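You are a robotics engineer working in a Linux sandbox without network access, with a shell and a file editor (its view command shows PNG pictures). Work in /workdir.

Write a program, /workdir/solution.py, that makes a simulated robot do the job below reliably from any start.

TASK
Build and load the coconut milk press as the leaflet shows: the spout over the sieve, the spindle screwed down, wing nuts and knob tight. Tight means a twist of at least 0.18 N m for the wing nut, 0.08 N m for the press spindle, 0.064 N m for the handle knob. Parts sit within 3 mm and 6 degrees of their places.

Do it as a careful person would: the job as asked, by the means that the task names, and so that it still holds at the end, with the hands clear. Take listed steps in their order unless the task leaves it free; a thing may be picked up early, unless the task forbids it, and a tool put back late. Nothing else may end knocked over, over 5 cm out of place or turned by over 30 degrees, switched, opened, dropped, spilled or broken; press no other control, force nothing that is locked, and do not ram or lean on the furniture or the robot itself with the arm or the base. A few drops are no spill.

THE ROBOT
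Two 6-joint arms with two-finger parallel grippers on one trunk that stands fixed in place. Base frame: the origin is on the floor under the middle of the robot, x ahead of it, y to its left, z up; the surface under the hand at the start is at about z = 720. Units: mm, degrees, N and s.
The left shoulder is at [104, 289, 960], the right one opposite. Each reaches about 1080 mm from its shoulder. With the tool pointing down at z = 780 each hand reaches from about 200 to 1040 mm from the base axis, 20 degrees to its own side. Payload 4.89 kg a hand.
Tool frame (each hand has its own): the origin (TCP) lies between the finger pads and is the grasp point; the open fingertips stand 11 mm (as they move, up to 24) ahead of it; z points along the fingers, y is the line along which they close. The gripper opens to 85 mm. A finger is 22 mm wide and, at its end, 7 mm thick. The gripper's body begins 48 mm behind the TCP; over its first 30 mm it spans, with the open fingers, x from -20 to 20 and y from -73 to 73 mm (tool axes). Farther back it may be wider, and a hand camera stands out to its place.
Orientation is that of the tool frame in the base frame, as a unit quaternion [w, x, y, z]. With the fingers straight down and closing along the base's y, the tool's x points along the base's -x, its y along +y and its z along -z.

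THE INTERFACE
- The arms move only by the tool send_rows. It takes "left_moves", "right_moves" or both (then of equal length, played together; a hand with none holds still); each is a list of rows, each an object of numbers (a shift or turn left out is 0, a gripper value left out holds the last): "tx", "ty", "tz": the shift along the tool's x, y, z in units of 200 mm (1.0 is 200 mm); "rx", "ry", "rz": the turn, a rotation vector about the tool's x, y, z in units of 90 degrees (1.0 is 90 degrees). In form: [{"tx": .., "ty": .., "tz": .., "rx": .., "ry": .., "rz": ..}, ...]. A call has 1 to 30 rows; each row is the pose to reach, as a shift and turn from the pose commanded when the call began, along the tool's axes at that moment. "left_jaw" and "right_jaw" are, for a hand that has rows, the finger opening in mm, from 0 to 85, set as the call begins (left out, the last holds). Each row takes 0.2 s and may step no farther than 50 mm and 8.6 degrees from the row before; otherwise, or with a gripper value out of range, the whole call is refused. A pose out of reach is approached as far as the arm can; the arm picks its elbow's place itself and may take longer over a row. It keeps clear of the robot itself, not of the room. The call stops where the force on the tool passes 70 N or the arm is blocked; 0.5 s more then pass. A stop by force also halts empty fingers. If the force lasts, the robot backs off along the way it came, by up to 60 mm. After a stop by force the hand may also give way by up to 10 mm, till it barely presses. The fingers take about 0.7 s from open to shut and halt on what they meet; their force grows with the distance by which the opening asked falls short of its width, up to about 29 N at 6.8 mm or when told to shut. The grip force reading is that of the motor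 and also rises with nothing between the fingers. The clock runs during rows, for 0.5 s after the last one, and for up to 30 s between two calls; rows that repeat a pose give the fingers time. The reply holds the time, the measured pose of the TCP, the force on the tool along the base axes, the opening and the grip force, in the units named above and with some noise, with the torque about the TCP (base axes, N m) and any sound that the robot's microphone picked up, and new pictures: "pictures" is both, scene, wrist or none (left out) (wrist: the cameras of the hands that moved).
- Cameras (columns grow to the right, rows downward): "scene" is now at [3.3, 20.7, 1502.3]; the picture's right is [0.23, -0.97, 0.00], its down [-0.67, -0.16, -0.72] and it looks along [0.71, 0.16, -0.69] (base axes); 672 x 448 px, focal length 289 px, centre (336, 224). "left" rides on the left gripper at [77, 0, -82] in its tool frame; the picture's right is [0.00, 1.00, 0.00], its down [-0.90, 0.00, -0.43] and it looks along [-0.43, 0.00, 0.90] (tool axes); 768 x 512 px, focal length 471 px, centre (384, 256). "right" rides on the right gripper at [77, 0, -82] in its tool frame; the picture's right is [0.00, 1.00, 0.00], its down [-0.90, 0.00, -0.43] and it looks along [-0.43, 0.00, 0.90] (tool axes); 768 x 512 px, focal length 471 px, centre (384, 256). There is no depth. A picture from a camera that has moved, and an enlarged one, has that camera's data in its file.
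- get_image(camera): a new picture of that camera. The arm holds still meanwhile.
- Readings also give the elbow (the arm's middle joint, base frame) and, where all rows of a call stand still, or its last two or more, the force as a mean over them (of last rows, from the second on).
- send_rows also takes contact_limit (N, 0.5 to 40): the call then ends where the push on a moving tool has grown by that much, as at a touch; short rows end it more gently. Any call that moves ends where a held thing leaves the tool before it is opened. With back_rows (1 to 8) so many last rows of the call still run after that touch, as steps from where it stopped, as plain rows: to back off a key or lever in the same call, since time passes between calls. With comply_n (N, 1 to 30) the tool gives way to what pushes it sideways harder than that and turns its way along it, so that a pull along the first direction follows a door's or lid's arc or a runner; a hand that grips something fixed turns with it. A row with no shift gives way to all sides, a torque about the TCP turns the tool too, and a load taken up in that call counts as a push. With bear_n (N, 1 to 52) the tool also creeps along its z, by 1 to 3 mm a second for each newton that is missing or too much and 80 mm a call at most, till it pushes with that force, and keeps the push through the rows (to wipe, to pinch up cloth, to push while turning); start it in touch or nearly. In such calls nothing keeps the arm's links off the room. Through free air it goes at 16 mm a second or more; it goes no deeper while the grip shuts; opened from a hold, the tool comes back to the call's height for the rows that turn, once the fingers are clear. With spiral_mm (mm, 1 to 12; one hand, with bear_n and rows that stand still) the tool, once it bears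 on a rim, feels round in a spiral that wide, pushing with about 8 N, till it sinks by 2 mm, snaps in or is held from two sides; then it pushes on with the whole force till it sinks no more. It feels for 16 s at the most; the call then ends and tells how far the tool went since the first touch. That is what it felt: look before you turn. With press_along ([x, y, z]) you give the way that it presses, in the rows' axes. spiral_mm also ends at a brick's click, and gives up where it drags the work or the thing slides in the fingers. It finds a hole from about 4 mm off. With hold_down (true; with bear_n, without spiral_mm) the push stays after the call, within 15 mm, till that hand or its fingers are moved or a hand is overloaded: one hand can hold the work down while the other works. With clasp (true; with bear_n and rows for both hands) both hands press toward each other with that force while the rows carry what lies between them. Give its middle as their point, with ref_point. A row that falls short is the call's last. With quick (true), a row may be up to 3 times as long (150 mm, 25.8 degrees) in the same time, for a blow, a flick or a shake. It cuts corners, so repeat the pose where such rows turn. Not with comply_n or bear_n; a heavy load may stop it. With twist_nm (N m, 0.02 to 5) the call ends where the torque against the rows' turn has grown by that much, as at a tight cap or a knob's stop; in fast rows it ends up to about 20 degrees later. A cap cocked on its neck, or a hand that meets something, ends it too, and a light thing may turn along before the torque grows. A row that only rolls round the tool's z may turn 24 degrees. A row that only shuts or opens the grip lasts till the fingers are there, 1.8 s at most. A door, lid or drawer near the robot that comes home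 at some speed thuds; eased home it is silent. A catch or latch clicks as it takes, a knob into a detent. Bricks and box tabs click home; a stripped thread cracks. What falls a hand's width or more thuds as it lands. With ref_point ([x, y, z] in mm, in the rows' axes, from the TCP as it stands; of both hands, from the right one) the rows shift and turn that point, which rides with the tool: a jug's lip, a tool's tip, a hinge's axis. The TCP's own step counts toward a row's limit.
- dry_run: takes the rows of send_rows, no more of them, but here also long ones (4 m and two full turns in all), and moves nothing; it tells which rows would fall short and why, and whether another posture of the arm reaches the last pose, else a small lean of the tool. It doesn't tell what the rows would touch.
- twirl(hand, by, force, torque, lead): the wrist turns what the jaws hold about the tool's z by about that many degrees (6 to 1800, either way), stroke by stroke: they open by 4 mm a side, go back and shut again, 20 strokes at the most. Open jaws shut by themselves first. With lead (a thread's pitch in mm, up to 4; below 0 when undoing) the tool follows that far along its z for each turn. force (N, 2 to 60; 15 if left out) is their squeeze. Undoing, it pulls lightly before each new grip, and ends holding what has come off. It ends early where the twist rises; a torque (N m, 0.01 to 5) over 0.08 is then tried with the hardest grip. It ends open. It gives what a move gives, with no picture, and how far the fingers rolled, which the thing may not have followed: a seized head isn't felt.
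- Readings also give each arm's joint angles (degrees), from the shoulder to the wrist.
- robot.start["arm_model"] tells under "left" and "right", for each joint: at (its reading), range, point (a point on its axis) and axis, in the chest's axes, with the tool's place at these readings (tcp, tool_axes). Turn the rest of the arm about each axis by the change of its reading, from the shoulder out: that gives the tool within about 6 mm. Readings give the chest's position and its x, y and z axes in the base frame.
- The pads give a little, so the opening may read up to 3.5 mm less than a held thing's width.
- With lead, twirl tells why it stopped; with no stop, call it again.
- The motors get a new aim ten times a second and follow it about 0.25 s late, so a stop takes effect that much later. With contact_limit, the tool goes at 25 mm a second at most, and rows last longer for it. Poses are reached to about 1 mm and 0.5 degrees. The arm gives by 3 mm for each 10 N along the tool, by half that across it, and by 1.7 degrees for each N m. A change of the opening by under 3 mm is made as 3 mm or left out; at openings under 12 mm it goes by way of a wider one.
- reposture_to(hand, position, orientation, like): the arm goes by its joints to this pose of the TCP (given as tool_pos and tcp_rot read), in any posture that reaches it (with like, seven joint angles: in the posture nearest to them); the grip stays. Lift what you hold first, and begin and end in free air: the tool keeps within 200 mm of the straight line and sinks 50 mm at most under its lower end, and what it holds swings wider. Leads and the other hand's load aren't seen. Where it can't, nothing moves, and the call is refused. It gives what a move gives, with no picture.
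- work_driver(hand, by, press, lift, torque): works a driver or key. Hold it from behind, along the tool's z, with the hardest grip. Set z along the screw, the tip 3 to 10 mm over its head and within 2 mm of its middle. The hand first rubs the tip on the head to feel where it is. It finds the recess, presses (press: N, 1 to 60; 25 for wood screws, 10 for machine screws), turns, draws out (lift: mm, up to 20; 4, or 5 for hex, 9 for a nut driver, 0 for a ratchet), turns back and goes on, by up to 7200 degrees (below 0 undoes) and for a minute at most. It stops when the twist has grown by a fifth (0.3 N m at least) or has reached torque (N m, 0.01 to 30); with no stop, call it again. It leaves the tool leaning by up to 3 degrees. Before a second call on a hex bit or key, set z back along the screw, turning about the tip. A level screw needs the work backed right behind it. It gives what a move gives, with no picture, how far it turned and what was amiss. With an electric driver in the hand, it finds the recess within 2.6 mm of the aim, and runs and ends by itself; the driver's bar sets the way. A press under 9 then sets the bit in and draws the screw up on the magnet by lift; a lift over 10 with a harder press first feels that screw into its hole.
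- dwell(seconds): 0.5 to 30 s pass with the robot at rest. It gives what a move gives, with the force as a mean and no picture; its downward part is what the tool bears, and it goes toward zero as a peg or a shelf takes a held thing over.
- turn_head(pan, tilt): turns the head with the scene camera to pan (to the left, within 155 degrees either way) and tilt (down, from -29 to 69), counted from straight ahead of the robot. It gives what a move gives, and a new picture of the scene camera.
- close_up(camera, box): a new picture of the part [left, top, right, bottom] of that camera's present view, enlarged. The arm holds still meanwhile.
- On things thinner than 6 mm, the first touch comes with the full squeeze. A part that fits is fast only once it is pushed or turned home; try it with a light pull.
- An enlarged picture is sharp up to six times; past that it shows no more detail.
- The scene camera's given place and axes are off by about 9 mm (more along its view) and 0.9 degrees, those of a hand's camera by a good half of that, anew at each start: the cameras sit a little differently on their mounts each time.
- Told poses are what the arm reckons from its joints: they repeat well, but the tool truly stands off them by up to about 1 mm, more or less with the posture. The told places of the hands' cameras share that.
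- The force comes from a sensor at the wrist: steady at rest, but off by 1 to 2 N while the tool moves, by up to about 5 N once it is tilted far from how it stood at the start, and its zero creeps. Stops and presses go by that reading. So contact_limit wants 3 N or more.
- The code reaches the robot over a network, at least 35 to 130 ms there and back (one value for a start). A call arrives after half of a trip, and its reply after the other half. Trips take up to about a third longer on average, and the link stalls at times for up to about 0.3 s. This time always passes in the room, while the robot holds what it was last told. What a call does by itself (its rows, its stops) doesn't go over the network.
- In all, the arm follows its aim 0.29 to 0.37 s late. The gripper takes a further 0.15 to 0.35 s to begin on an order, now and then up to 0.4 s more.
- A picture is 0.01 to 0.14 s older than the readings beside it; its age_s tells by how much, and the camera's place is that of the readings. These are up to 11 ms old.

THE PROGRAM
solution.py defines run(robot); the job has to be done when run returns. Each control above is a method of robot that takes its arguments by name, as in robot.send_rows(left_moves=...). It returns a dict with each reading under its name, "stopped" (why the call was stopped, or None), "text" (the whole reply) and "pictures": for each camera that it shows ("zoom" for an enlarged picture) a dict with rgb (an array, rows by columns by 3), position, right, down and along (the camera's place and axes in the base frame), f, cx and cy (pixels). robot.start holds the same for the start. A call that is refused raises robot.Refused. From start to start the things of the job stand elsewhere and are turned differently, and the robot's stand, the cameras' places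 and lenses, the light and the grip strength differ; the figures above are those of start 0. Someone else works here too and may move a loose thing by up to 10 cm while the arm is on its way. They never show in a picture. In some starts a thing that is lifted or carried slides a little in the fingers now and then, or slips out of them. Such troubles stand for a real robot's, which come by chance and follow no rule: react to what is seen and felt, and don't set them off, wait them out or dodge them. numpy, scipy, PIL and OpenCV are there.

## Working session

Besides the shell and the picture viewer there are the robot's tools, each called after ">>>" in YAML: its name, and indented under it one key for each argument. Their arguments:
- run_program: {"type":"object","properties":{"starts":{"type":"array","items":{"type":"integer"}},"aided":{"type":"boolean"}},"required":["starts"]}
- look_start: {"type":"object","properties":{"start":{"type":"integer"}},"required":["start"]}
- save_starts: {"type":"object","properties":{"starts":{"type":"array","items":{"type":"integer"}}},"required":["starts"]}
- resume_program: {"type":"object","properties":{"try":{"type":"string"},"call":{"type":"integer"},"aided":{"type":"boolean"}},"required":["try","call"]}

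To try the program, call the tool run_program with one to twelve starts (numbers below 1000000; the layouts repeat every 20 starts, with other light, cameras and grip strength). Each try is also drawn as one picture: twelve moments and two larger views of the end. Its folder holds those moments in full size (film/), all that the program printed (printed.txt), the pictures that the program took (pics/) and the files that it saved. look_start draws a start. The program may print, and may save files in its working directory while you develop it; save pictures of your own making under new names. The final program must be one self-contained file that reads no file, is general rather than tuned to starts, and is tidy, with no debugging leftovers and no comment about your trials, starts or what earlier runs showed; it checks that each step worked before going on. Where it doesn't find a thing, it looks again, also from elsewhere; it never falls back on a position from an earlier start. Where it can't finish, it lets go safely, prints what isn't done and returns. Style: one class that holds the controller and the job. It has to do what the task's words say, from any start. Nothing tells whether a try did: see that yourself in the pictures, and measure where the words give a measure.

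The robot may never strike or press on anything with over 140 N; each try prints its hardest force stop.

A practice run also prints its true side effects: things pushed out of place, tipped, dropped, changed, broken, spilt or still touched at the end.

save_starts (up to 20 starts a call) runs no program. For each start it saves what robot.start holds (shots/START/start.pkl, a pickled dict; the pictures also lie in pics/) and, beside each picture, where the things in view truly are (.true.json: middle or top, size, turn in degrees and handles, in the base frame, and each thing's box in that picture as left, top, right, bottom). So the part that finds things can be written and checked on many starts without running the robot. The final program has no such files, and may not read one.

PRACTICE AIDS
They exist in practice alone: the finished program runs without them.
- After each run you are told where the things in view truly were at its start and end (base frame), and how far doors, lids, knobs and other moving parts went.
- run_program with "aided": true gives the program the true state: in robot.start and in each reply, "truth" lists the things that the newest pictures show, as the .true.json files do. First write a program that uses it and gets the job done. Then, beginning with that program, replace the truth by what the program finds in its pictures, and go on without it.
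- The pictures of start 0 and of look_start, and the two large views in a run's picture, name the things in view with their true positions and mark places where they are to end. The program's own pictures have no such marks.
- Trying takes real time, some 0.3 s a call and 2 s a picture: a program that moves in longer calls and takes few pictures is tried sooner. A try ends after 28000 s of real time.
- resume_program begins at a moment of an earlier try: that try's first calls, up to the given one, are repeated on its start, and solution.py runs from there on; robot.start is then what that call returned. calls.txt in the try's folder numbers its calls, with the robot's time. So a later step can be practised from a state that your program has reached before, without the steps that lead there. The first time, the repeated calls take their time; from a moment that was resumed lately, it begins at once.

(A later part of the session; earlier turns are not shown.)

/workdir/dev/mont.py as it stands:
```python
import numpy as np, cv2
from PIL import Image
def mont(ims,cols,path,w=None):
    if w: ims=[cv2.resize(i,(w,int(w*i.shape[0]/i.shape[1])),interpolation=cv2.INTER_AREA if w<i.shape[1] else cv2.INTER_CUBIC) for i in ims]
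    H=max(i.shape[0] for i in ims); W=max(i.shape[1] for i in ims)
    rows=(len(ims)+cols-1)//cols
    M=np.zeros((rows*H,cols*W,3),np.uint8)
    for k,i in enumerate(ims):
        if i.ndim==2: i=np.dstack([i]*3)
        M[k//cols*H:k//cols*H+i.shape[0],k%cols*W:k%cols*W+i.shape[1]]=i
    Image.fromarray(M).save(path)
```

>>> run_program:
  starts: [184,185,186,187,188,189,190,191,192,193,194,195]

```text
start 184: the program ran to its end; ended at 1025 s after 604 calls; force stops 0; side effects: none; picture: runs/053_start184/film.png
truly, at the start (base frame, mm): press stand middle [759.0, -62.0, 817.0], turned 11.0 degrees; catch beaker middle [685.0, 216.0, 742.0], turned -106.0 degrees; milk sieve middle [772.0, 191.0, 734.0], turned -106.0 degrees; drip pan middle [872.0, 313.0, 737.0], turned -106.0 degrees; strainer dish middle [862.0, 181.0, 733.0], turned -106.0 degrees; press cylinder middle [737.0, 373.0, 757.0], turned -106.0 degrees; coconut bundle middle [750.0, 280.0, 742.0], turned -106.0 degrees; wooden plunger middle [708.0, -271.0, 744.0], turned -90.0 degrees; cross beam middle [903.0, -346.0, 732.0], turned -90.0 degrees; turning handle middle [758.0, -511.0, 725.0], turned -179.0 degrees; wing nut middle [719.0, -384.0, 734.0], turned 158.0 degrees; wing nut middle [780.0, -309.0, 734.0], turned 179.0 degrees; press spindle middle [793.0, -261.0, 765.0], turned -90.0 degrees; handle knob middle [780.0, -441.0, 733.0], turned -153.0 degrees; teal spindle tray middle [798.0, -346.0, 733.0], turned -90.0 degrees; teal press tray middle [800.0, 271.0, 726.0], turned -106.0 degrees
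truly, at the end (base frame, mm): press stand middle [758.0, -61.0, 817.0], turned 11.0 degrees; catch beaker middle [768.0, -115.0, 752.0], turned -20.0 degrees; milk sieve middle [768.0, -115.0, 766.0], turned -5.0 degrees; drip pan middle [754.0, -38.0, 791.0], turned 11.0 degrees; strainer dish middle [751.0, -22.0, 791.0], turned -125.0 degrees; press cylinder middle [751.0, -22.0, 820.0], turned -125.0 degrees; coconut bundle middle [751.0, -21.0, 805.0], turned -125.0 degrees; wooden plunger middle [751.0, -22.0, 843.0], turned -65.0 degrees; cross beam middle [750.0, -20.0, 893.0], turned 11.0 degrees; turning handle middle [750.0, -20.0, 928.0], turned 175.0 degrees; wing nut middle [837.0, -5.0, 911.0], turned 92.0 degrees; wing nut middle [664.0, -37.0, 911.0], turned -180.0 degrees; press spindle middle [750.0, -20.0, 904.0], turned -64.0 degrees; handle knob middle [750.0, -20.0, 943.0], turned -128.0 degrees; ladle middle [517.0, 875.0, 802.0], turned -11.0 degrees
first wing nut: tight with 0.31 N m after 6.1 turns
second wing nut: tight with 0.26 N m after 6.1 turns
press spindle: tight with 0.28 N m after 6.0 turns
handle knob: tight with 0.32 N m after 6.0 turns
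The press is built and loaded.

start 185: the program ran to its end; ended at 1064 s after 587 calls; force stops 0; side effects: none; picture: runs/053_start185/film.png
truly, at the start (base frame, mm): press stand middle [826.0, 147.0, 817.0], turned 165.0 degrees; catch beaker middle [667.0, 382.0, 742.0], turned -85.0 degrees; milk sieve middle [757.0, 390.0, 734.0], turned -85.0 degrees; drip pan middle [807.0, 540.0, 737.0], turned -85.0 degrees; strainer dish middle [845.0, 413.0, 733.0], turned -85.0 degrees; press cylinder middle [660.0, 547.0, 757.0], turned -85.0 degrees; coconut bundle middle [705.0, 465.0, 742.0], turned -85.0 degrees; wooden plunger middle [658.0, -71.0, 744.0], turned -90.0 degrees; cross beam middle [853.0, -146.0, 732.0], turned -90.0 degrees; turning handle middle [762.0, -250.0, 729.0], turned -2.0 degrees; wing nut middle [681.0, -171.0, 734.0], turned -73.0 degrees; wing nut middle [787.0, -92.0, 734.0], turned -64.0 degrees; press spindle middle [743.0, -61.0, 765.0], turned -90.0 degrees; handle knob middle [727.0, -308.0, 729.0], turned -142.0 degrees; teal spindle tray middle [748.0, -146.0, 733.0], turned -90.0 degrees; teal press tray middle [754.0, 475.0, 726.0], turned -85.0 degrees
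truly, at the end (base frame, mm): press stand middle [826.0, 146.0, 817.0], turned 165.0 degrees; catch beaker middle [841.0, 200.0, 752.0], turned -40.0 degrees; milk sieve middle [840.0, 201.0, 766.0], turned -41.0 degrees; drip pan middle [821.0, 123.0, 791.0], turned 164.0 degrees; strainer dish middle [816.0, 107.0, 791.0], turned -84.0 degrees; press cylinder middle [816.0, 107.0, 820.0], turned -130.0 degrees; wooden plunger middle [816.0, 107.0, 843.0], turned 149.0 degrees; cross beam middle [815.0, 107.0, 893.0], turned -15.0 degrees; turning handle middle [815.0, 107.0, 928.0], turned 14.0 degrees; wing nut middle [901.0, 85.0, 911.0], turned -160.0 degrees; wing nut middle [731.0, 131.0, 911.0], turned 3.0 degrees; press spindle middle [815.0, 107.0, 904.0], turned 134.0 degrees; handle knob middle [815.0, 107.0, 943.0], turned 8.0 degrees; teal press tray middle [754.0, 475.0, 726.0], turned -85.0 degrees
first wing nut: tight with 0.27 N m after 6.1 turns
second wing nut: tight with 0.30 N m after 6.2 turns
press spindle: tight with 0.39 N m after 6.0 turns
handle knob: tight with 0.43 N m after 6.0 turns
The press is built and loaded.

start 186: the program ran to its end; ended at 1053 s after 601 calls; force stops 0; side effects: none; picture: runs/053_start186/film.png
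truly, at the start (base frame, mm): press stand middle [748.0, -22.0, 817.0], turned -176.0 degrees; catch beaker middle [618.0, 232.0, 742.0], turned -101.0 degrees; milk sieve middle [706.0, 215.0, 734.0], turned -101.0 degrees; drip pan middle [796.0, 344.0, 737.0], turned -101.0 degrees; strainer dish middle [797.0, 212.0, 733.0], turned -101.0 degrees; press cylinder middle [657.0, 393.0, 757.0], turned -101.0 degrees; coconut bundle middle [677.0, 302.0, 742.0], turned -101.0 degrees; wooden plunger middle [614.0, -218.0, 744.0], turned -89.0 degrees; cross beam middle [810.0, -291.0, 732.0], turned -89.0 degrees; turning handle middle [724.0, -390.0, 729.0], turned 168.0 degrees; wing nut middle [576.0, -450.0, 730.0], turned 35.0 degrees; wing nut middle [669.0, -293.0, 734.0], turned -89.0 degrees; press spindle middle [699.0, -207.0, 765.0], turned -89.0 degrees; handle knob middle [628.0, -384.0, 733.0], turned -93.0 degrees; teal spindle tray middle [705.0, -292.0, 733.0], turned -89.0 degrees; teal press tray middle [727.0, 297.0, 726.0], turned -101.0 degrees
truly, at the end (base frame, mm): press stand middle [748.0, -22.0, 817.0], turned -176.0 degrees; catch beaker middle [744.0, 34.0, 752.0], turned -173.0 degrees; milk sieve middle [745.0, 33.0, 766.0], turned -174.0 degrees; drip pan middle [750.0, -46.0, 791.0], turned -176.0 degrees; strainer dish middle [751.0, -63.0, 791.0], turned -127.0 degrees; press cylinder middle [751.0, -63.0, 820.0], turned -142.0 degrees; coconut bundle middle [751.0, -63.0, 805.0], turned -126.0 degrees; wooden plunger middle [751.0, -63.0, 843.0], turned -71.0 degrees; cross beam middle [750.0, -62.0, 893.0], turned 4.0 degrees; turning handle middle [750.0, -62.0, 928.0], turned -147.0 degrees; wing nut middle [663.0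, -68.0, 911.0], turned -2.0 degrees; wing nut middle [838.0, -56.0, 911.0], turned -8.0 degrees; press spindle middle [750.0, -62.0, 904.0], turned -86.0 degrees; handle knob middle [750.0, -62.0, 943.0], turned -59.0 degrees
first wing nut: tight with 0.34 N m after 6.2 turns
second wing nut: tight with 0.23 N m after 6.1 turns
press spindle: tight with 0.24 N m after 6.0 turns
handle knob: tight with 0.30 N m after 6.0 turns
The press is built and loaded.

start 187: the program ran to its end; ended at 1058 s after 568 calls; force stops 0; side effects: none; picture: runs/053_start187/film.png
truly, at the start (base frame, mm): press stand middle [718.0, 54.0, 817.0], turned 168.0 degrees; catch beaker middle [609.0, 270.0, 742.0], turned -86.0 degrees; milk sieve middle [699.0, 276.0, 734.0], turned -86.0 degrees; drip pan middle [752.0, 425.0, 737.0], turned -86.0 degrees; strainer dish middle [788.0, 297.0, 733.0], turned -86.0 degrees; press cylinder middle [605.0, 435.0, 757.0], turned -86.0 degrees; coconut bundle middle [648.0, 353.0, 742.0], turned -86.0 degrees; wooden plunger middle [629.0, -160.0, 744.0], turned -105.0 degrees; cross beam middle [798.0, -281.0, 732.0], turned -105.0 degrees; turning handle middle [730.0, -271.0, 729.0], turned -128.0 degrees; wing nut middle [647.0, -224.0, 734.0], turned 0.0 degrees; wing nut middle [697.0, -383.0, 734.0], turned 173.0 degrees; press spindle middle [713.0, -171.0, 765.0], turned -105.0 degrees; handle knob middle [570.0, -218.0, 733.0], turned -115.0 degrees; teal spindle tray middle [697.0, -255.0, 733.0], turned -105.0 degrees; teal press tray middle [698.0, 361.0, 726.0], turned -86.0 degrees
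truly, at the end (base frame, mm): press stand middle [719.0, 54.0, 817.0], turned 168.0 degrees; catch beaker middle [731.0, 108.0, 752.0], turned 157.0 degrees; milk sieve middle [730.0, 109.0, 766.0], turned -173.0 degrees; drip pan middle [716.0, 31.0, 791.0], turned 167.0 degrees; strainer dish middle [711.0, 15.0, 791.0], turned -128.0 degrees; press cylinder middle [711.0, 15.0, 820.0], turned -128.0 degrees; coconut bundle middle [710.0, 14.0, 805.0], turned -111.0 degrees; wooden plunger middle [712.0, 15.0, 843.0], turned -102.0 degrees; cross beam middle [710.0, 15.0, 893.0], turned 168.0 degrees; turning handle middle [710.0, 15.0, 928.0], turned -148.0 degrees; wing nut middle [796.0, -4.0, 911.0], turned -3.0 degrees; wing nut middle [624.0, 33.0, 911.0], turned -174.0 degrees; press spindle middle [710.0, 15.0, 904.0], turned -87.0 degrees; handle knob middle [710.0, 15.0, 943.0], turned -83.0 degrees; teal press tray middle [698.0, 361.0, 726.0], turned -86.0 degrees
catch beaker: it is not where it was seen
first wing nut: tight with 0.23 N m after 6.1 turns
second wing nut: tight with 0.31 N m after 6.1 turns
press spindle: tight with 0.21 N m after 6.0 turns
handle knob: tight with 0.23 N m after 6.0 turns
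The press is built and loaded.

start 188: the program ran to its end; ended at 1193 s after 648 calls; force stops 0; side effects: none; picture: runs/053_start188/film.png
truly, at the start (base frame, mm): press stand middle [832.0, -57.0, 817.0], turned -81.0 degrees; catch beaker middle [707.0, 220.0, 742.0], turned -107.0 degrees; milk sieve middle [794.0, 194.0, 734.0], turned -107.0 degrees; drip pan middle [896.0, 315.0, 737.0], turned -107.0 degrees; strainer dish middle [884.0, 182.0, 733.0], turned -107.0 degrees; press cylinder middle [761.0, 376.0, 757.0], turned -107.0 degrees; coconut bundle middle [773.0, 283.0, 742.0], turned -107.0 degrees; wooden plunger middle [693.0, -277.0, 744.0], turned -88.0 degrees; cross beam middle [890.0, -346.0, 732.0], turned -88.0 degrees; turning handle middle [767.0, -438.0, 729.0], turned 148.0 degrees; wing nut middle [663.0, -396.0, 734.0], turned 3.0 degrees; wing nut middle [741.0, -346.0, 734.0], turned -173.0 degrees; press spindle middle [777.0, -265.0, 765.0], turned -88.0 degrees; handle knob middle [693.0, -342.0, 733.0], turned 178.0 degrees
truly, at the end (base frame, mm): press stand middle [832.0, -57.0, 817.0], turned -80.0 degrees; catch beaker middle [778.0, -67.0, 752.0], turned -112.0 degrees; milk sieve middle [778.0, -67.0, 766.0], turned -112.0 degrees; drip pan middle [855.0, -54.0, 791.0], turned -80.0 degrees; strainer dish middle [871.0, -51.0, 791.0], turned -23.0 degrees; press cylinder middle [872.0, -50.0, 820.0], turned 23.0 degrees; wooden plunger middle [872.0, -50.0, 843.0], turned -79.0 degrees; cross beam middle [871.0, -50.0, 893.0], turned -80.0 degrees; turning handle middle [871.0, -50.0, 928.0], turned -140.0 degrees; wing nut middle [857.0, 36.0, 911.0], turned -180.0 degrees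; press spindle middle [871.0, -50.0, 904.0], turned -81.0 degrees; handle knob middle [871.0, -50.0, 943.0], turned -172.0 degrees; ladle middle [517.0, 875.0, 802.0], turned -11.0 degrees
first wing nut: tight with 0.34 N m after 6.0 turns
second wing nut: tight with 0.38 N m after 6.2 turns
press spindle: tight with 0.46 N m after 5.9 turns
handle knob: tight with 0.29 N m after 6.0 turns
The press is built and loaded.

start 189: the program ran to its end; ended at 1360 s after 738 calls; force stops 0; side effects: none; picture: runs/053_start189/film.png
truly, at the start (base frame, mm): press stand middle [832.0, 3.0, 817.0], turned -88.0 degrees; catch beaker middle [716.0, 241.0, 742.0], turned -99.0 degrees; milk sieve middle [805.0, 226.0, 734.0], turned -99.0 degrees; drip pan middle [896.0, 358.0, 737.0], turned 178.0 degrees; strainer dish middle [896.0, 226.0, 733.0], turned -99.0 degrees; press cylinder middle [750.0, 402.0, 757.0], turned -99.0 degrees; coconut bundle middle [774.0, 312.0, 742.0], turned -99.0 degrees; wooden plunger middle [716.0, -210.0, 744.0], turned -88.0 degrees; cross beam middle [914.0, -278.0, 732.0], turned -88.0 degrees; turning handle middle [825.0, -377.0, 729.0], turned -179.0 degrees; wing nut middle [823.0, -290.0, 734.0], turned 10.0 degrees; wing nut middle [683.0, -298.0, 734.0], turned -51.0 degrees; press spindle middle [801.0, -197.0, 765.0], turned -88.0 degrees; handle knob middle [673.0, -461.0, 729.0], turned -47.0 degrees; teal spindle tray middle [809.0, -282.0, 733.0], turned -88.0 degrees
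truly, at the end (base frame, mm): press stand middle [832.0, 3.0, 817.0], turned -87.0 degrees; catch beaker middle [776.0, 1.0, 752.0], turned -112.0 degrees; milk sieve middle [776.0, 1.0, 766.0], turned -114.0 degrees; drip pan middle [855.0, 4.0, 791.0], turned -87.0 degrees; strainer dish middle [871.0, 5.0, 791.0], turned -141.0 degrees; press cylinder middle [872.0, 6.0, 820.0], turned -7.0 degrees; wooden plunger middle [871.0, 6.0, 843.0], turned 170.0 degrees; cross beam middle [872.0, 6.0, 893.0], turned -87.0 degrees; turning handle middle [872.0, 6.0, 928.0], turned 33.0 degrees; wing nut middle [876.0, -83.0, 911.0], turned -9.0 degrees; wing nut middle [868.0, 93.0, 911.0], turned -155.0 degrees; press spindle middle [872.0, 6.0, 904.0], turned 153.0 degrees; handle knob middle [872.0, 6.0, 943.0], turned -109.0 degrees
coconut bundle: it does not sit right
first wing nut: the fingers did not close on it
first wing nut: tight with 0.30 N m after 6.1 turns
second wing nut: tight with 0.39 N m after 6.2 turns
press spindle: tight with 0.19 N m after 6.0 turns
handle knob: tight with 0.17 N m after 6.0 turns
The press is built and loaded.

start 190: the program ran to its end; ended at 1034 s after 590 calls; force stops 0; side effects: none; picture: runs/053_start190/film.png
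truly, at the start (base frame, mm): press stand middle [776.0, 42.0, 817.0], turned -6.0 degrees; catch beaker middle [698.0, 323.0, 742.0], turned -102.0 degrees; milk sieve middle [786.0, 304.0, 734.0], turned -102.0 degrees; drip pan middle [877.0, 433.0, 737.0], turned -102.0 degrees; strainer dish middle [877.0, 300.0, 733.0], turned -102.0 degrees; press cylinder middle [739.0, 483.0, 757.0], turned -102.0 degrees; coconut bundle middle [758.0, 392.0, 742.0], turned -102.0 degrees; wooden plunger middle [727.0, -159.0, 744.0], turned -91.0 degrees; cross beam middle [920.0, -238.0, 732.0], turned -91.0 degrees; turning handle middle [731.0, -305.0, 729.0], turned 87.0 degrees; wing nut middle [806.0, -205.0, 734.0], turned 108.0 degrees; wing nut middle [785.0, -279.0, 734.0], turned -56.0 degrees; press spindle middle [812.0, -151.0, 765.0], turned -91.0 degrees; handle knob middle [823.0, -393.0, 729.0], turned 3.0 degrees; teal spindle tray middle [815.0, -236.0, 733.0], turned -91.0 degrees; teal press tray middle [808.0, 387.0, 726.0], turned -102.0 degrees
truly, at the end (base frame, mm): press stand middle [776.0, 43.0, 817.0], turned -6.0 degrees; catch beaker middle [770.0, -13.0, 752.0], turned 177.0 degrees; milk sieve middle [770.0, -13.0, 766.0], turned 177.0 degrees; drip pan middle [779.0, 65.0, 791.0], turned -6.0 degrees; strainer dish middle [781.0, 82.0, 791.0], turned -138.0 degrees; press cylinder middle [781.0, 82.0, 820.0], turned -139.0 degrees; wooden plunger middle [781.0, 82.0, 843.0], turned -83.0 degrees; cross beam middle [780.0, 83.0, 893.0], turned 173.0 degrees; turning handle middle [780.0, 83.0, 928.0], turned 38.0 degrees; wing nut middle [868.0, 72.0, 911.0], turned 41.0 degrees; wing nut middle [693.0, 92.0, 911.0], turned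 0.0 degrees; press spindle middle [780.0, 83.0, 904.0], turned -81.0 degrees; handle knob middle [780.0, 83.0, 943.0], turned 116.0 degrees
first wing nut: tight with 0.29 N m after 6.1 turns
second wing nut: tight with 0.36 N m after 6.2 turns
press spindle: tight with 0.31 N m after 6.0 turns
handle knob: tight with 0.14 N m after 6.0 turns
The press is built and loaded.

start 191: the program ran to its end; ended at 1090 s after 595 calls; force stops 0; side effects: none; picture: runs/053_start191/film.png
truly, at the start (base frame, mm): press stand middle [720.0, -5.0, 817.0], turned -96.0 degrees; catch beaker middle [591.0, 261.0, 742.0], turned -103.0 degrees; milk sieve middle [679.0, 240.0, 734.0], turned -103.0 degrees; drip pan middle [806.0, 382.0, 738.0], turned 74.0 degrees; strainer dish middle [770.0, 234.0, 733.0], turned -103.0 degrees; press cylinder middle [636.0, 420.0, 757.0], turned -103.0 degrees; coconut bundle middle [653.0, 329.0, 742.0], turned -103.0 degrees; wooden plunger middle [617.0, -218.0, 744.0], turned -88.0 degrees; cross beam middle [815.0, -285.0, 732.0], turned -88.0 degrees; turning handle middle [758.0, -348.0, 729.0], turned -76.0 degrees; wing nut middle [710.0, -254.0, 734.0], turned 0.0 degrees; wing nut middle [580.0, -462.0, 730.0], turned -93.0 degrees; press spindle middle [701.0, -205.0, 765.0], turned -88.0 degrees; handle knob middle [620.0, -363.0, 733.0], turned -131.0 degrees; teal spindle tray middle [710.0, -289.0, 733.0], turned -88.0 degrees; teal press tray middle [703.0, 322.0, 726.0], turned -103.0 degrees
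truly, at the end (base frame, mm): press stand middle [720.0, -5.0, 817.0], turned -96.0 degrees; catch beaker middle [664.0, 1.0, 752.0], turned -124.0 degrees; milk sieve middle [664.0, 1.0, 766.0], turned -122.0 degrees; drip pan middle [743.0, -7.0, 791.0], turned -96.0 degrees; strainer dish middle [760.0, -9.0, 791.0], turned -139.0 degrees; press cylinder middle [760.0, -9.0, 820.0], turned -155.0 degrees; coconut bundle middle [758.0, -10.0, 805.0], turned -139.0 degrees; wooden plunger middle [759.0, -9.0, 843.0], turned -64.0 degrees; cross beam middle [760.0, -10.0, 893.0], turned 84.0 degrees; turning handle middle [759.0, -10.0, 928.0], turned -6.0 degrees; wing nut middle [769.0, 79.0, 911.0], turned 1.0 degrees; wing nut middle [750.0, -96.0, 911.0], turned -13.0 degrees; press spindle middle [760.0, -10.0, 904.0], turned -66.0 degrees; handle knob middle [760.0, -10.0, 943.0], turned -91.0 degrees
milk sieve: it lies badly in the fingers
first wing nut: tight with 0.30 N m after 6.1 turns
second wing nut: tight with 0.31 N m after 6.1 turns
press spindle: tight with 0.33 N m after 6.0 turns
handle knob: tight with 0.19 N m after 6.0 turns
The press is built and loaded.

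start 192: the program ran to its end; ended at 1582 s after 979 calls; force stops 0; side effects: none; picture: runs/053_start192/film.png
truly, at the start (base frame, mm): press stand middle [860.0, 3.0, 817.0], turned -97.0 degrees; catch beaker middle [698.0, 200.0, 742.0], turned -88.0 degrees; milk sieve middle [788.0, 204.0, 734.0], turned -88.0 degrees; drip pan middle [845.0, 351.0, 737.0], turned -88.0 degrees; strainer dish middle [877.0, 223.0, 733.0], turned -88.0 degrees; press cylinder middle [698.0, 365.0, 757.0], turned -88.0 degrees; coconut bundle middle [740.0, 282.0, 742.0], turned -88.0 degrees; wooden plunger middle [715.0, -211.0, 744.0], turned -95.0 degrees; cross beam middle [903.0, -301.0, 732.0], turned -95.0 degrees; turning handle middle [823.0, -352.0, 729.0], turned 60.0 degrees; wing nut middle [667.0, -294.0, 734.0], turned -143.0 degrees; wing nut middle [711.0, -411.0, 734.0], turned 17.0 degrees; press spindle middle [800.0, -208.0, 765.0], turned -95.0 degrees; handle knob middle [789.0, -253.0, 733.0], turned 160.0 degrees; teal spindle tray middle [799.0, -293.0, 733.0], turned -95.0 degrees; teal press tray middle [789.0, 289.0, 726.0], turned -88.0 degrees
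truly, at the end (base frame, mm): press stand middle [859.0, 4.0, 817.0], turned -97.0 degrees; catch beaker middle [804.0, 10.0, 752.0], turned -94.0 degrees; milk sieve middle [805.0, 10.0, 766.0], turned -109.0 degrees; drip pan middle [883.0, 1.0, 791.0], turned -96.0 degrees; strainer dish middle [900.0, -1.0, 791.0], turned -19.0 degrees; press cylinder middle [900.0, -2.0, 820.0], turned 27.0 degrees; wooden plunger middle [900.0, -1.0, 843.0], turned 154.0 degrees; cross beam middle [899.0, -1.0, 893.0], turned 83.0 degrees; turning handle middle [900.0, -1.0, 928.0], turned 24.0 degrees; wing nut middle [909.0, 87.0, 911.0], turned -148.0 degrees; press spindle middle [899.0, -1.0, 904.0], turned 144.0 degrees; handle knob middle [899.0, -1.0, 943.0], turned -12.0 degrees
press cylinder: it is not where it was seen
first wing nut: tight with 0.24 N m after 6.1 turns
second wing nut: tight with 0.28 N m after 6.1 turns
press spindle: tight with 0.36 N m after 6.0 turns
handle knob: tight with 0.24 N m after 6.0 turns
The press is built and loaded.

start 193: the program ran to its end; ended at 1099 s after 621 calls; force stops 0; side effects: none; picture: runs/053_start193/film.png
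truly, at the start (base frame, mm): press stand middle [775.0, -45.0, 817.0], turned -176.0 degrees; catch beaker middle [591.0, 219.0, 742.0], turned -105.0 degrees; milk sieve middle [678.0, 195.0, 734.0], turned -105.0 degrees; drip pan middle [777.0, 318.0, 737.0], turned -105.0 degrees; strainer dish middle [769.0, 186.0, 733.0], turned -105.0 degrees; press cylinder middle [641.0, 376.0, 757.0], turned -105.0 degrees; coconut bundle middle [655.0, 284.0, 742.0], turned -105.0 degrees; wooden plunger middle [622.0, -267.0, 744.0], turned -98.0 degrees; cross beam middle [804.0, -368.0, 732.0], turned -98.0 degrees; turning handle middle [734.0, -404.0, 729.0], turned -98.0 degrees; wing nut middle [606.0, -441.0, 734.0], turned -5.0 degrees; wing nut middle [564.0, -393.0, 734.0], turned 168.0 degrees; press spindle middle [707.0, -269.0, 765.0], turned -98.0 degrees; handle knob middle [693.0, -354.0, 733.0], turned -56.0 degrees; teal spindle tray middle [700.0, -354.0, 733.0], turned -98.0 degrees; teal press tray middle [705.0, 276.0, 726.0], turned -105.0 degrees
truly, at the end (base frame, mm): press stand middle [775.0, -45.0, 817.0], turned -176.0 degrees; catch beaker middle [771.0, 11.0, 752.0], turned -176.0 degrees; milk sieve middle [771.0, 10.0, 766.0], turned -161.0 degrees; drip pan middle [777.0, -69.0, 791.0], turned -176.0 degrees; strainer dish middle [778.0, -85.0, 791.0], turned -117.0 degrees; press cylinder middle [777.0, -85.0, 820.0], turned -144.0 degrees; coconut bundle middle [779.0, -84.0, 805.0], turned -124.0 degrees; wooden plunger middle [777.0, -85.0, 843.0], turned -80.0 degrees; cross beam middle [777.0, -85.0, 893.0], turned -176.0 degrees; turning handle middle [777.0, -85.0, 928.0], turned 33.0 degrees; wing nut middle [689.0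, -91.0, 911.0], turned -2.0 degrees; press spindle middle [777.0, -85.0, 904.0], turned -86.0 degrees; handle knob middle [777.0, -85.0, 943.0], turned -37.0 degrees; ladle middle [417.0, 875.0, 802.0], turned -11.0 degrees; teal spindle tray middle [700.0, -354.0, 733.0], turned -98.0 degrees
first wing nut: tight with 0.34 N m after 6.1 turns
second wing nut: tight with 0.27 N m after 6.1 turns
press spindle: tight with 0.26 N m after 6.0 turns
handle knob: tight with 0.20 N m after 6.0 turns
The press is built and loaded.

start 194: the program ran to its end; ended at 1030 s after 595 calls; force stops 0; side effects: none; picture: runs/053_start194/film.png
truly, at the start (base frame, mm): press stand middle [777.0, -78.0, 817.0], turned 179.0 degrees; catch beaker middle [592.0, 220.0, 742.0], turned -106.0 degrees; milk sieve middle [679.0, 195.0, 734.0], turned -106.0 degrees; drip pan middle [779.0, 317.0, 737.0], turned -106.0 degrees; strainer dish middle [775.0, 194.0, 733.0], turned -27.0 degrees; press cylinder middle [644.0, 376.0, 757.0], turned -106.0 degrees; coconut bundle middle [657.0, 284.0, 742.0], turned -106.0 degrees; wooden plunger middle [590.0, -267.0, 744.0], turned -88.0 degrees; cross beam middle [788.0, -337.0, 732.0], turned -88.0 degrees; turning handle middle [699.0, -325.0, 729.0], turned -11.0 degrees; wing nut middle [698.0, -397.0, 734.0], turned 73.0 degrees; wing nut middle [689.0, -452.0, 734.0], turned -48.0 degrees; press spindle middle [675.0, -255.0, 765.0], turned -88.0 degrees; handle knob middle [573.0, -509.0, 729.0], turned -161.0 degrees; teal spindle tray middle [683.0, -340.0, 733.0], turned -88.0 degrees; teal press tray middle [707.0, 275.0, 726.0], turned -106.0 degrees
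truly, at the end (base frame, mm): press stand middle [777.0, -77.0, 817.0], turned 179.0 degrees; catch beaker middle [779.0, -22.0, 752.0], turned 179.0 degrees; milk sieve middle [779.0, -22.0, 766.0], turned -167.0 degrees; drip pan middle [778.0, -100.0, 791.0], turned 179.0 degrees; strainer dish middle [777.0, -117.0, 791.0], turned -58.0 degrees; press cylinder middle [777.0, -118.0, 820.0], turned -152.0 degrees; coconut bundle middle [777.0, -118.0, 805.0], turned -136.0 degrees; wooden plunger middle [777.0, -118.0, 843.0], turned -74.0 degrees; cross beam middle [776.0, -117.0, 893.0], turned -1.0 degrees; turning handle middle [776.0, -117.0, 928.0], turned -16.0 degrees; wing nut middle [688.0, -115.0, 911.0], turned -13.0 degrees; wing nut middle [864.0, -119.0, 911.0], turned 64.0 degrees; press spindle middle [776.0, -117.0, 904.0], turned -76.0 degrees; handle knob middle [776.0, -117.0, 943.0], turned -58.0 degrees; ladle middle [417.0, 875.0, 802.0], turned -11.0 degrees; teal spindle tray middle [683.0, -340.0, 733.0], turned -88.0 degrees
first wing nut: tight with 0.32 N m after 6.1 turns
second wing nut: tight with 0.32 N m after 6.1 turns
press spindle: tight with 0.37 N m after 6.0 turns
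handle knob: tight with 0.43 N m after 6.0 turns
The press is built and loaded.

start 195: the program ran to its end; ended at 994 s after 565 calls; force stops 0; side effects: none; picture: runs/053_start195/film.png
truly, at the start (base frame, mm): press stand middle [687.0, -20.0, 817.0], turned -91.0 degrees; catch beaker middle [530.0, 234.0, 742.0], turned -98.0 degrees; milk sieve middle [619.0, 222.0, 734.0], turned -98.0 degrees; drip pan middle [697.0, 363.0, 737.0], turned -9.0 degrees; strainer dish middle [711.0, 224.0, 733.0], turned -98.0 degrees; press cylinder middle [560.0, 397.0, 757.0], turned -98.0 degrees; coconut bundle middle [586.0, 307.0, 742.0], turned -98.0 degrees; wooden plunger middle [558.0, -224.0, 744.0], turned -91.0 degrees; cross beam middle [752.0, -302.0, 732.0], turned -91.0 degrees; turning handle middle [689.0, -270.0, 729.0], turned 85.0 degrees; wing nut middle [630.0, -293.0, 734.0], turned -163.0 degrees; wing nut middle [515.0, -342.0, 735.0], turned 166.0 degrees; press spindle middle [643.0, -215.0, 765.0], turned -91.0 degrees; handle knob middle [613.0, -398.0, 733.0], turned 117.0 degrees; teal spindle tray middle [647.0, -300.0, 733.0], turned -91.0 degrees; teal press tray middle [636.0, 306.0, 726.0], turned -98.0 degrees
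truly, at the end (base frame, mm): press stand middle [687.0, -20.0, 817.0], turned -91.0 degrees; catch beaker middle [631.0, -20.0, 752.0], turned -114.0 degrees; milk sieve middle [632.0, -19.0, 766.0], turned -144.0 degrees; drip pan middle [710.0, -21.0, 791.0], turned -91.0 degrees; strainer dish middle [728.0, -22.0, 791.0], turned -129.0 degrees; press cylinder middle [728.0, -22.0, 820.0], turned -144.0 degrees; coconut bundle middle [728.0, -21.0, 805.0], turned -130.0 degrees; wooden plunger middle [728.0, -22.0, 843.0], turned -77.0 degrees; cross beam middle [727.0, -22.0, 893.0], turned 89.0 degrees; turning handle middle [727.0, -22.0, 928.0], turned 45.0 degrees; wing nut middle [729.0, 67.0, 911.0], turned -173.0 degrees; wing nut middle [725.0, -109.0, 911.0], turned 172.0 degrees; press spindle middle [727.0, -22.0, 904.0], turned -76.0 degrees; handle knob middle [727.0, -22.0, 943.0], turned -170.0 degrees; teal press tray middle [636.0, 306.0, 726.0], turned -98.0 degrees; teal spindle tray middle [647.0, -300.0, 733.0], turned -91.0 degrees
milk sieve: the fingers did not close on it
first wing nut: tight with 0.23 N m after 6.1 turns
second wing nut: tight with 0.23 N m after 6.1 turns
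press spindle: tight with 0.32 N m after 6.0 turns
handle knob: tight with 0.40 N m after 6.0 turns
The press is built and loaded.
```

```bash
cd /workdir; cat dev/t_end.py; python3 dev/t_end.py 053; ls runs/053_start188 runs/053_start188/film
```

```text
import sys,glob,cv2,numpy as np
from mont import mont
ims=[]
for run in sorted(glob.glob(f'/workdir/runs/{sys.argv[1]}_*')):
    fs=sorted((f for f in glob.glob(run+'/pics/*.png') if 'zoom' not in f),key=lambda f:int(f.split('/')[-1].split('_')[0]))
    im=cv2.imread(fs[-1])[...,::-1]; im=(255*(im/255.)**.75).astype(np.uint8)[::-1,::-1].copy()
    cv2.putText(im,run[-3:],(5,40),0,1.4,(255,255,0),3); ims.append(im)
mont(ims,3,'/workdir/v/a.png',w=600)
runs/053_start188:
calls.txt
film
film.png
pics
printed.txt
solution.py

runs/053_start188/film:
00_0s.png
01_34s.png
02_85s.png
03_124s.png
04_185s.png
05_296s.png
06_407s.png
07_631s.png
08_738s.png
09_867s.png
10_1071s.png
11_1193s.png
```

View /workdir/v/a.png

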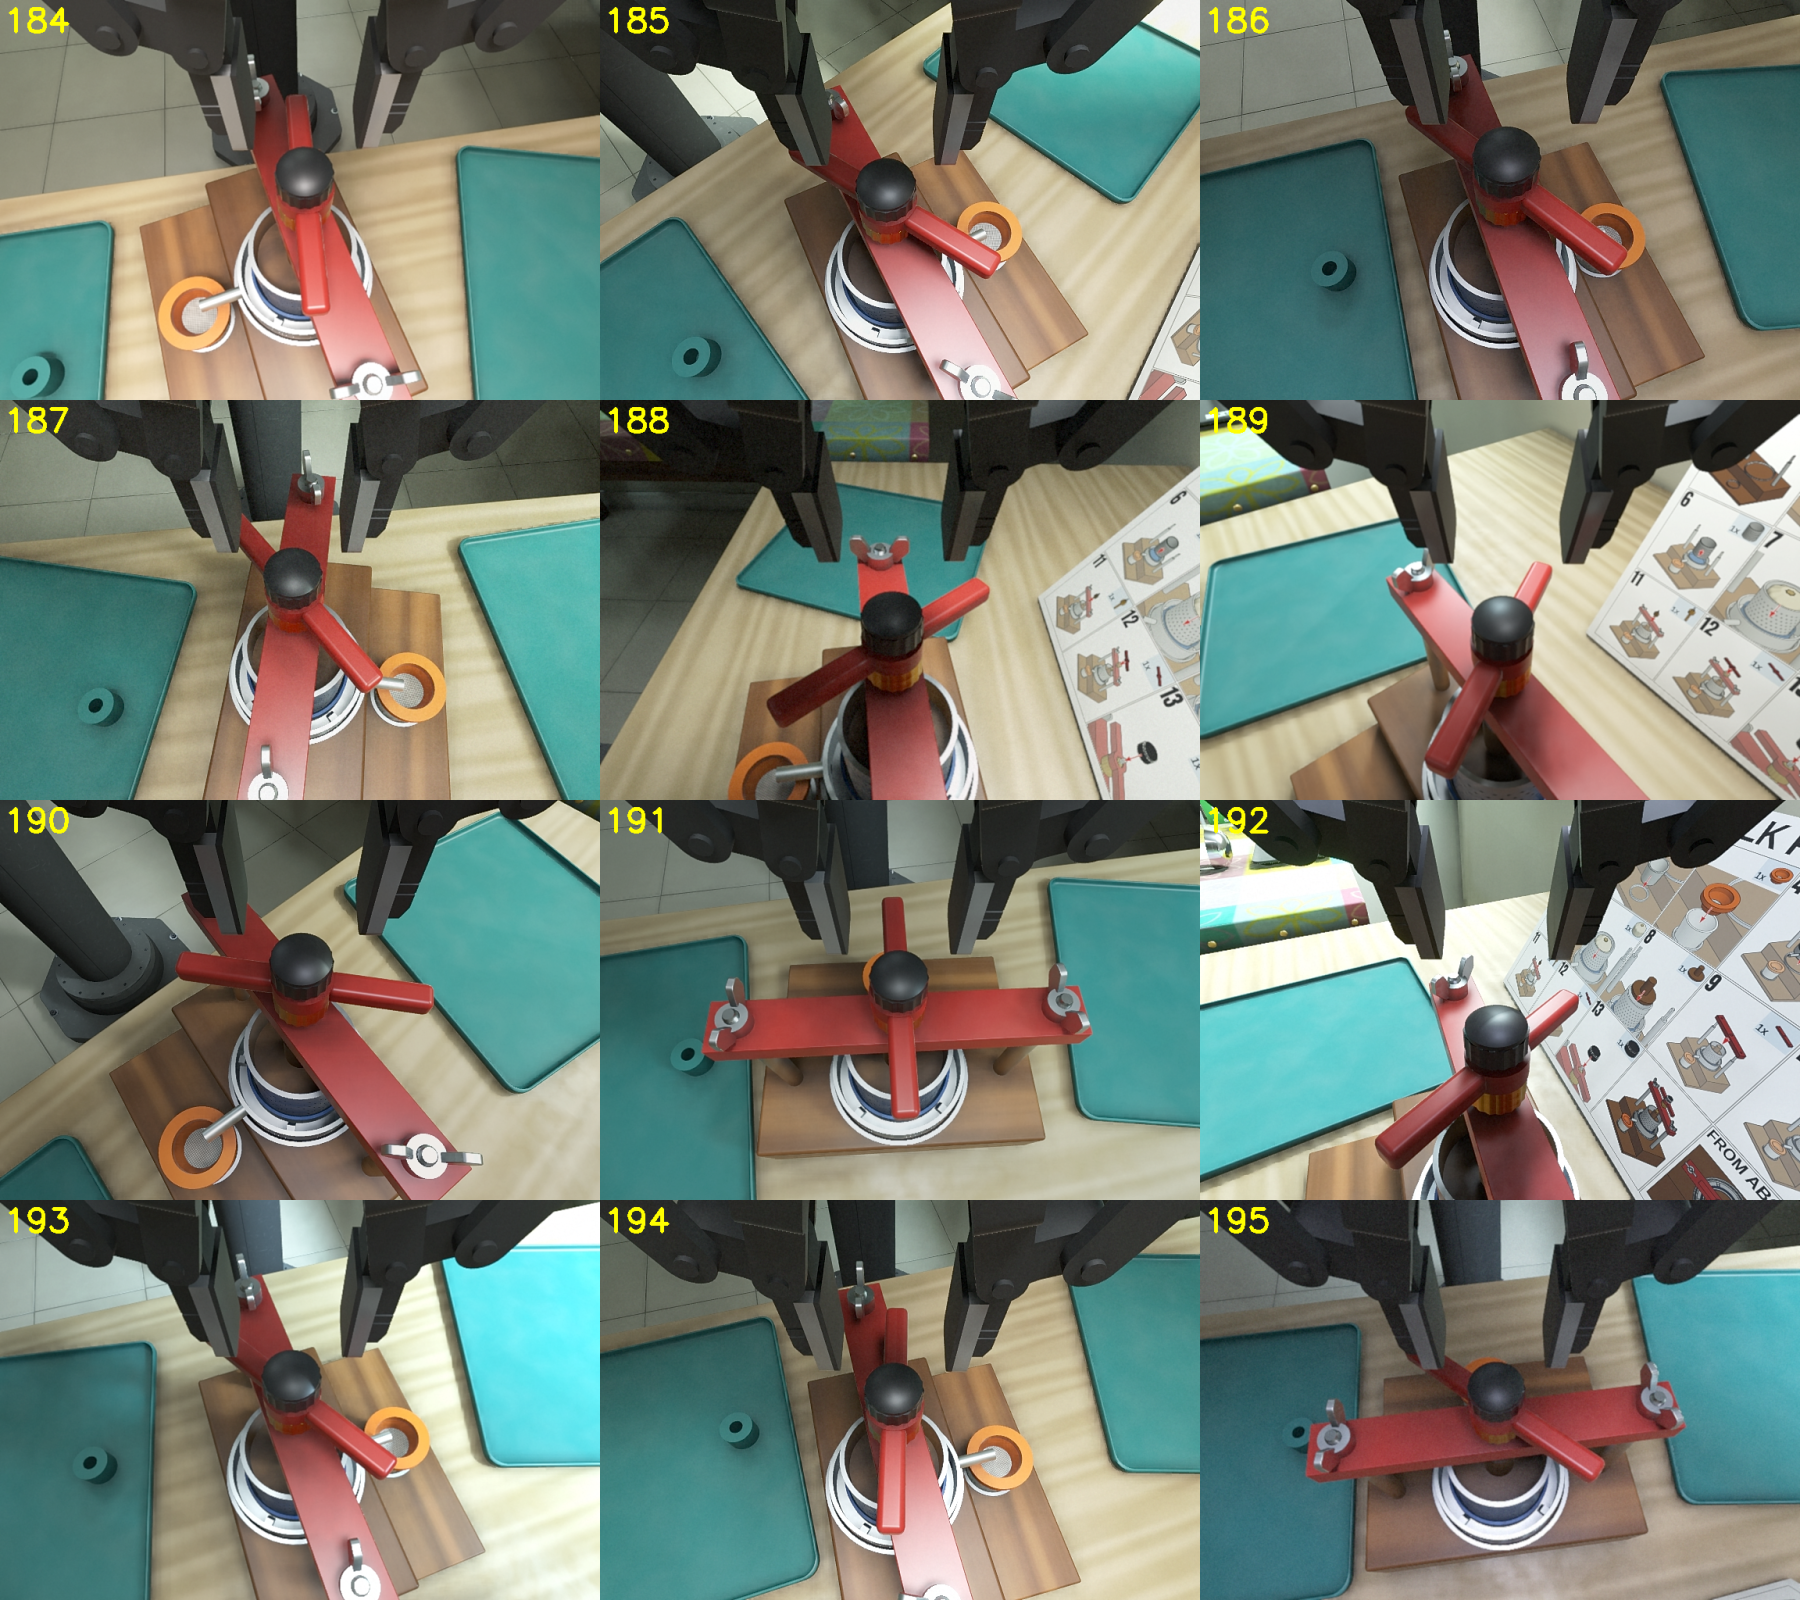

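```bash
cd /workdir/dev; python3 - <<'E'
import glob,cv2,numpy as np
from mont import mont
ims=[]
for s in (188,192):
    run=f'/workdir/runs/053_start{s}'
    print(open(run+'/printed.txt').read())
    fs=sorted(glob.glob(run+'/pics/*zoom.png'),key=lambda f:int(f.split('/')[-1].split('_')[0]))
    print([f.split('/')[-1] for f in fs[-22:]])
    im=cv2.imread(run+'/film.png'); print(im.shape)
E
```

```text
first wing nut: tight with 0.34 N m after 6.0 turns
second wing nut: tight with 0.38 N m after 6.2 turns
press spindle: tight with 0.46 N m after 5.9 turns
handle knob: tight with 0.29 N m after 6.0 turns
The press is built and loaded.

['220_zoom.png', '224_zoom.png', '232_zoom.png', '243_zoom.png', '247_zoom.png', '326_zoom.png', '332_zoom.png', '339_zoom.png', '347_zoom.png', '463_zoom.png', '467_zoom.png', '474_zoom.png', '482_zoom.png', '572_zoom.png', '576_zoom.png', '583_zoom.png', '593_zoom.png', '597_zoom.png', '599_zoom.png', '605_zoom.png', '617_zoom.png', '705_zoom.png']
(1000, 1280, 3)
press cylinder: it is not where it was seen
first wing nut: tight with 0.24 N m after 6.1 turns
second wing nut: tight with 0.28 N m after 6.1 turns
press spindle: tight with 0.36 N m after 6.0 turns
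handle knob: tight with 0.24 N m after 6.0 turns
The press is built and loaded.

['240_zoom.png', '247_zoom.png', '257_zoom.png', '261_zoom.png', '611_zoom.png', '616_zoom.png', '623_zoom.png', '631_zoom.png', '637_zoom.png', '645_zoom.png', '739_zoom.png', '743_zoom.png', '752_zoom.png', '760_zoom.png', '873_zoom.png', '877_zoom.png', '885_zoom.png', '893_zoom.png', '897_zoom.png', '904_zoom.png', '926_zoom.png', '1041_zoom.png']
(1000, 1280, 3)
```

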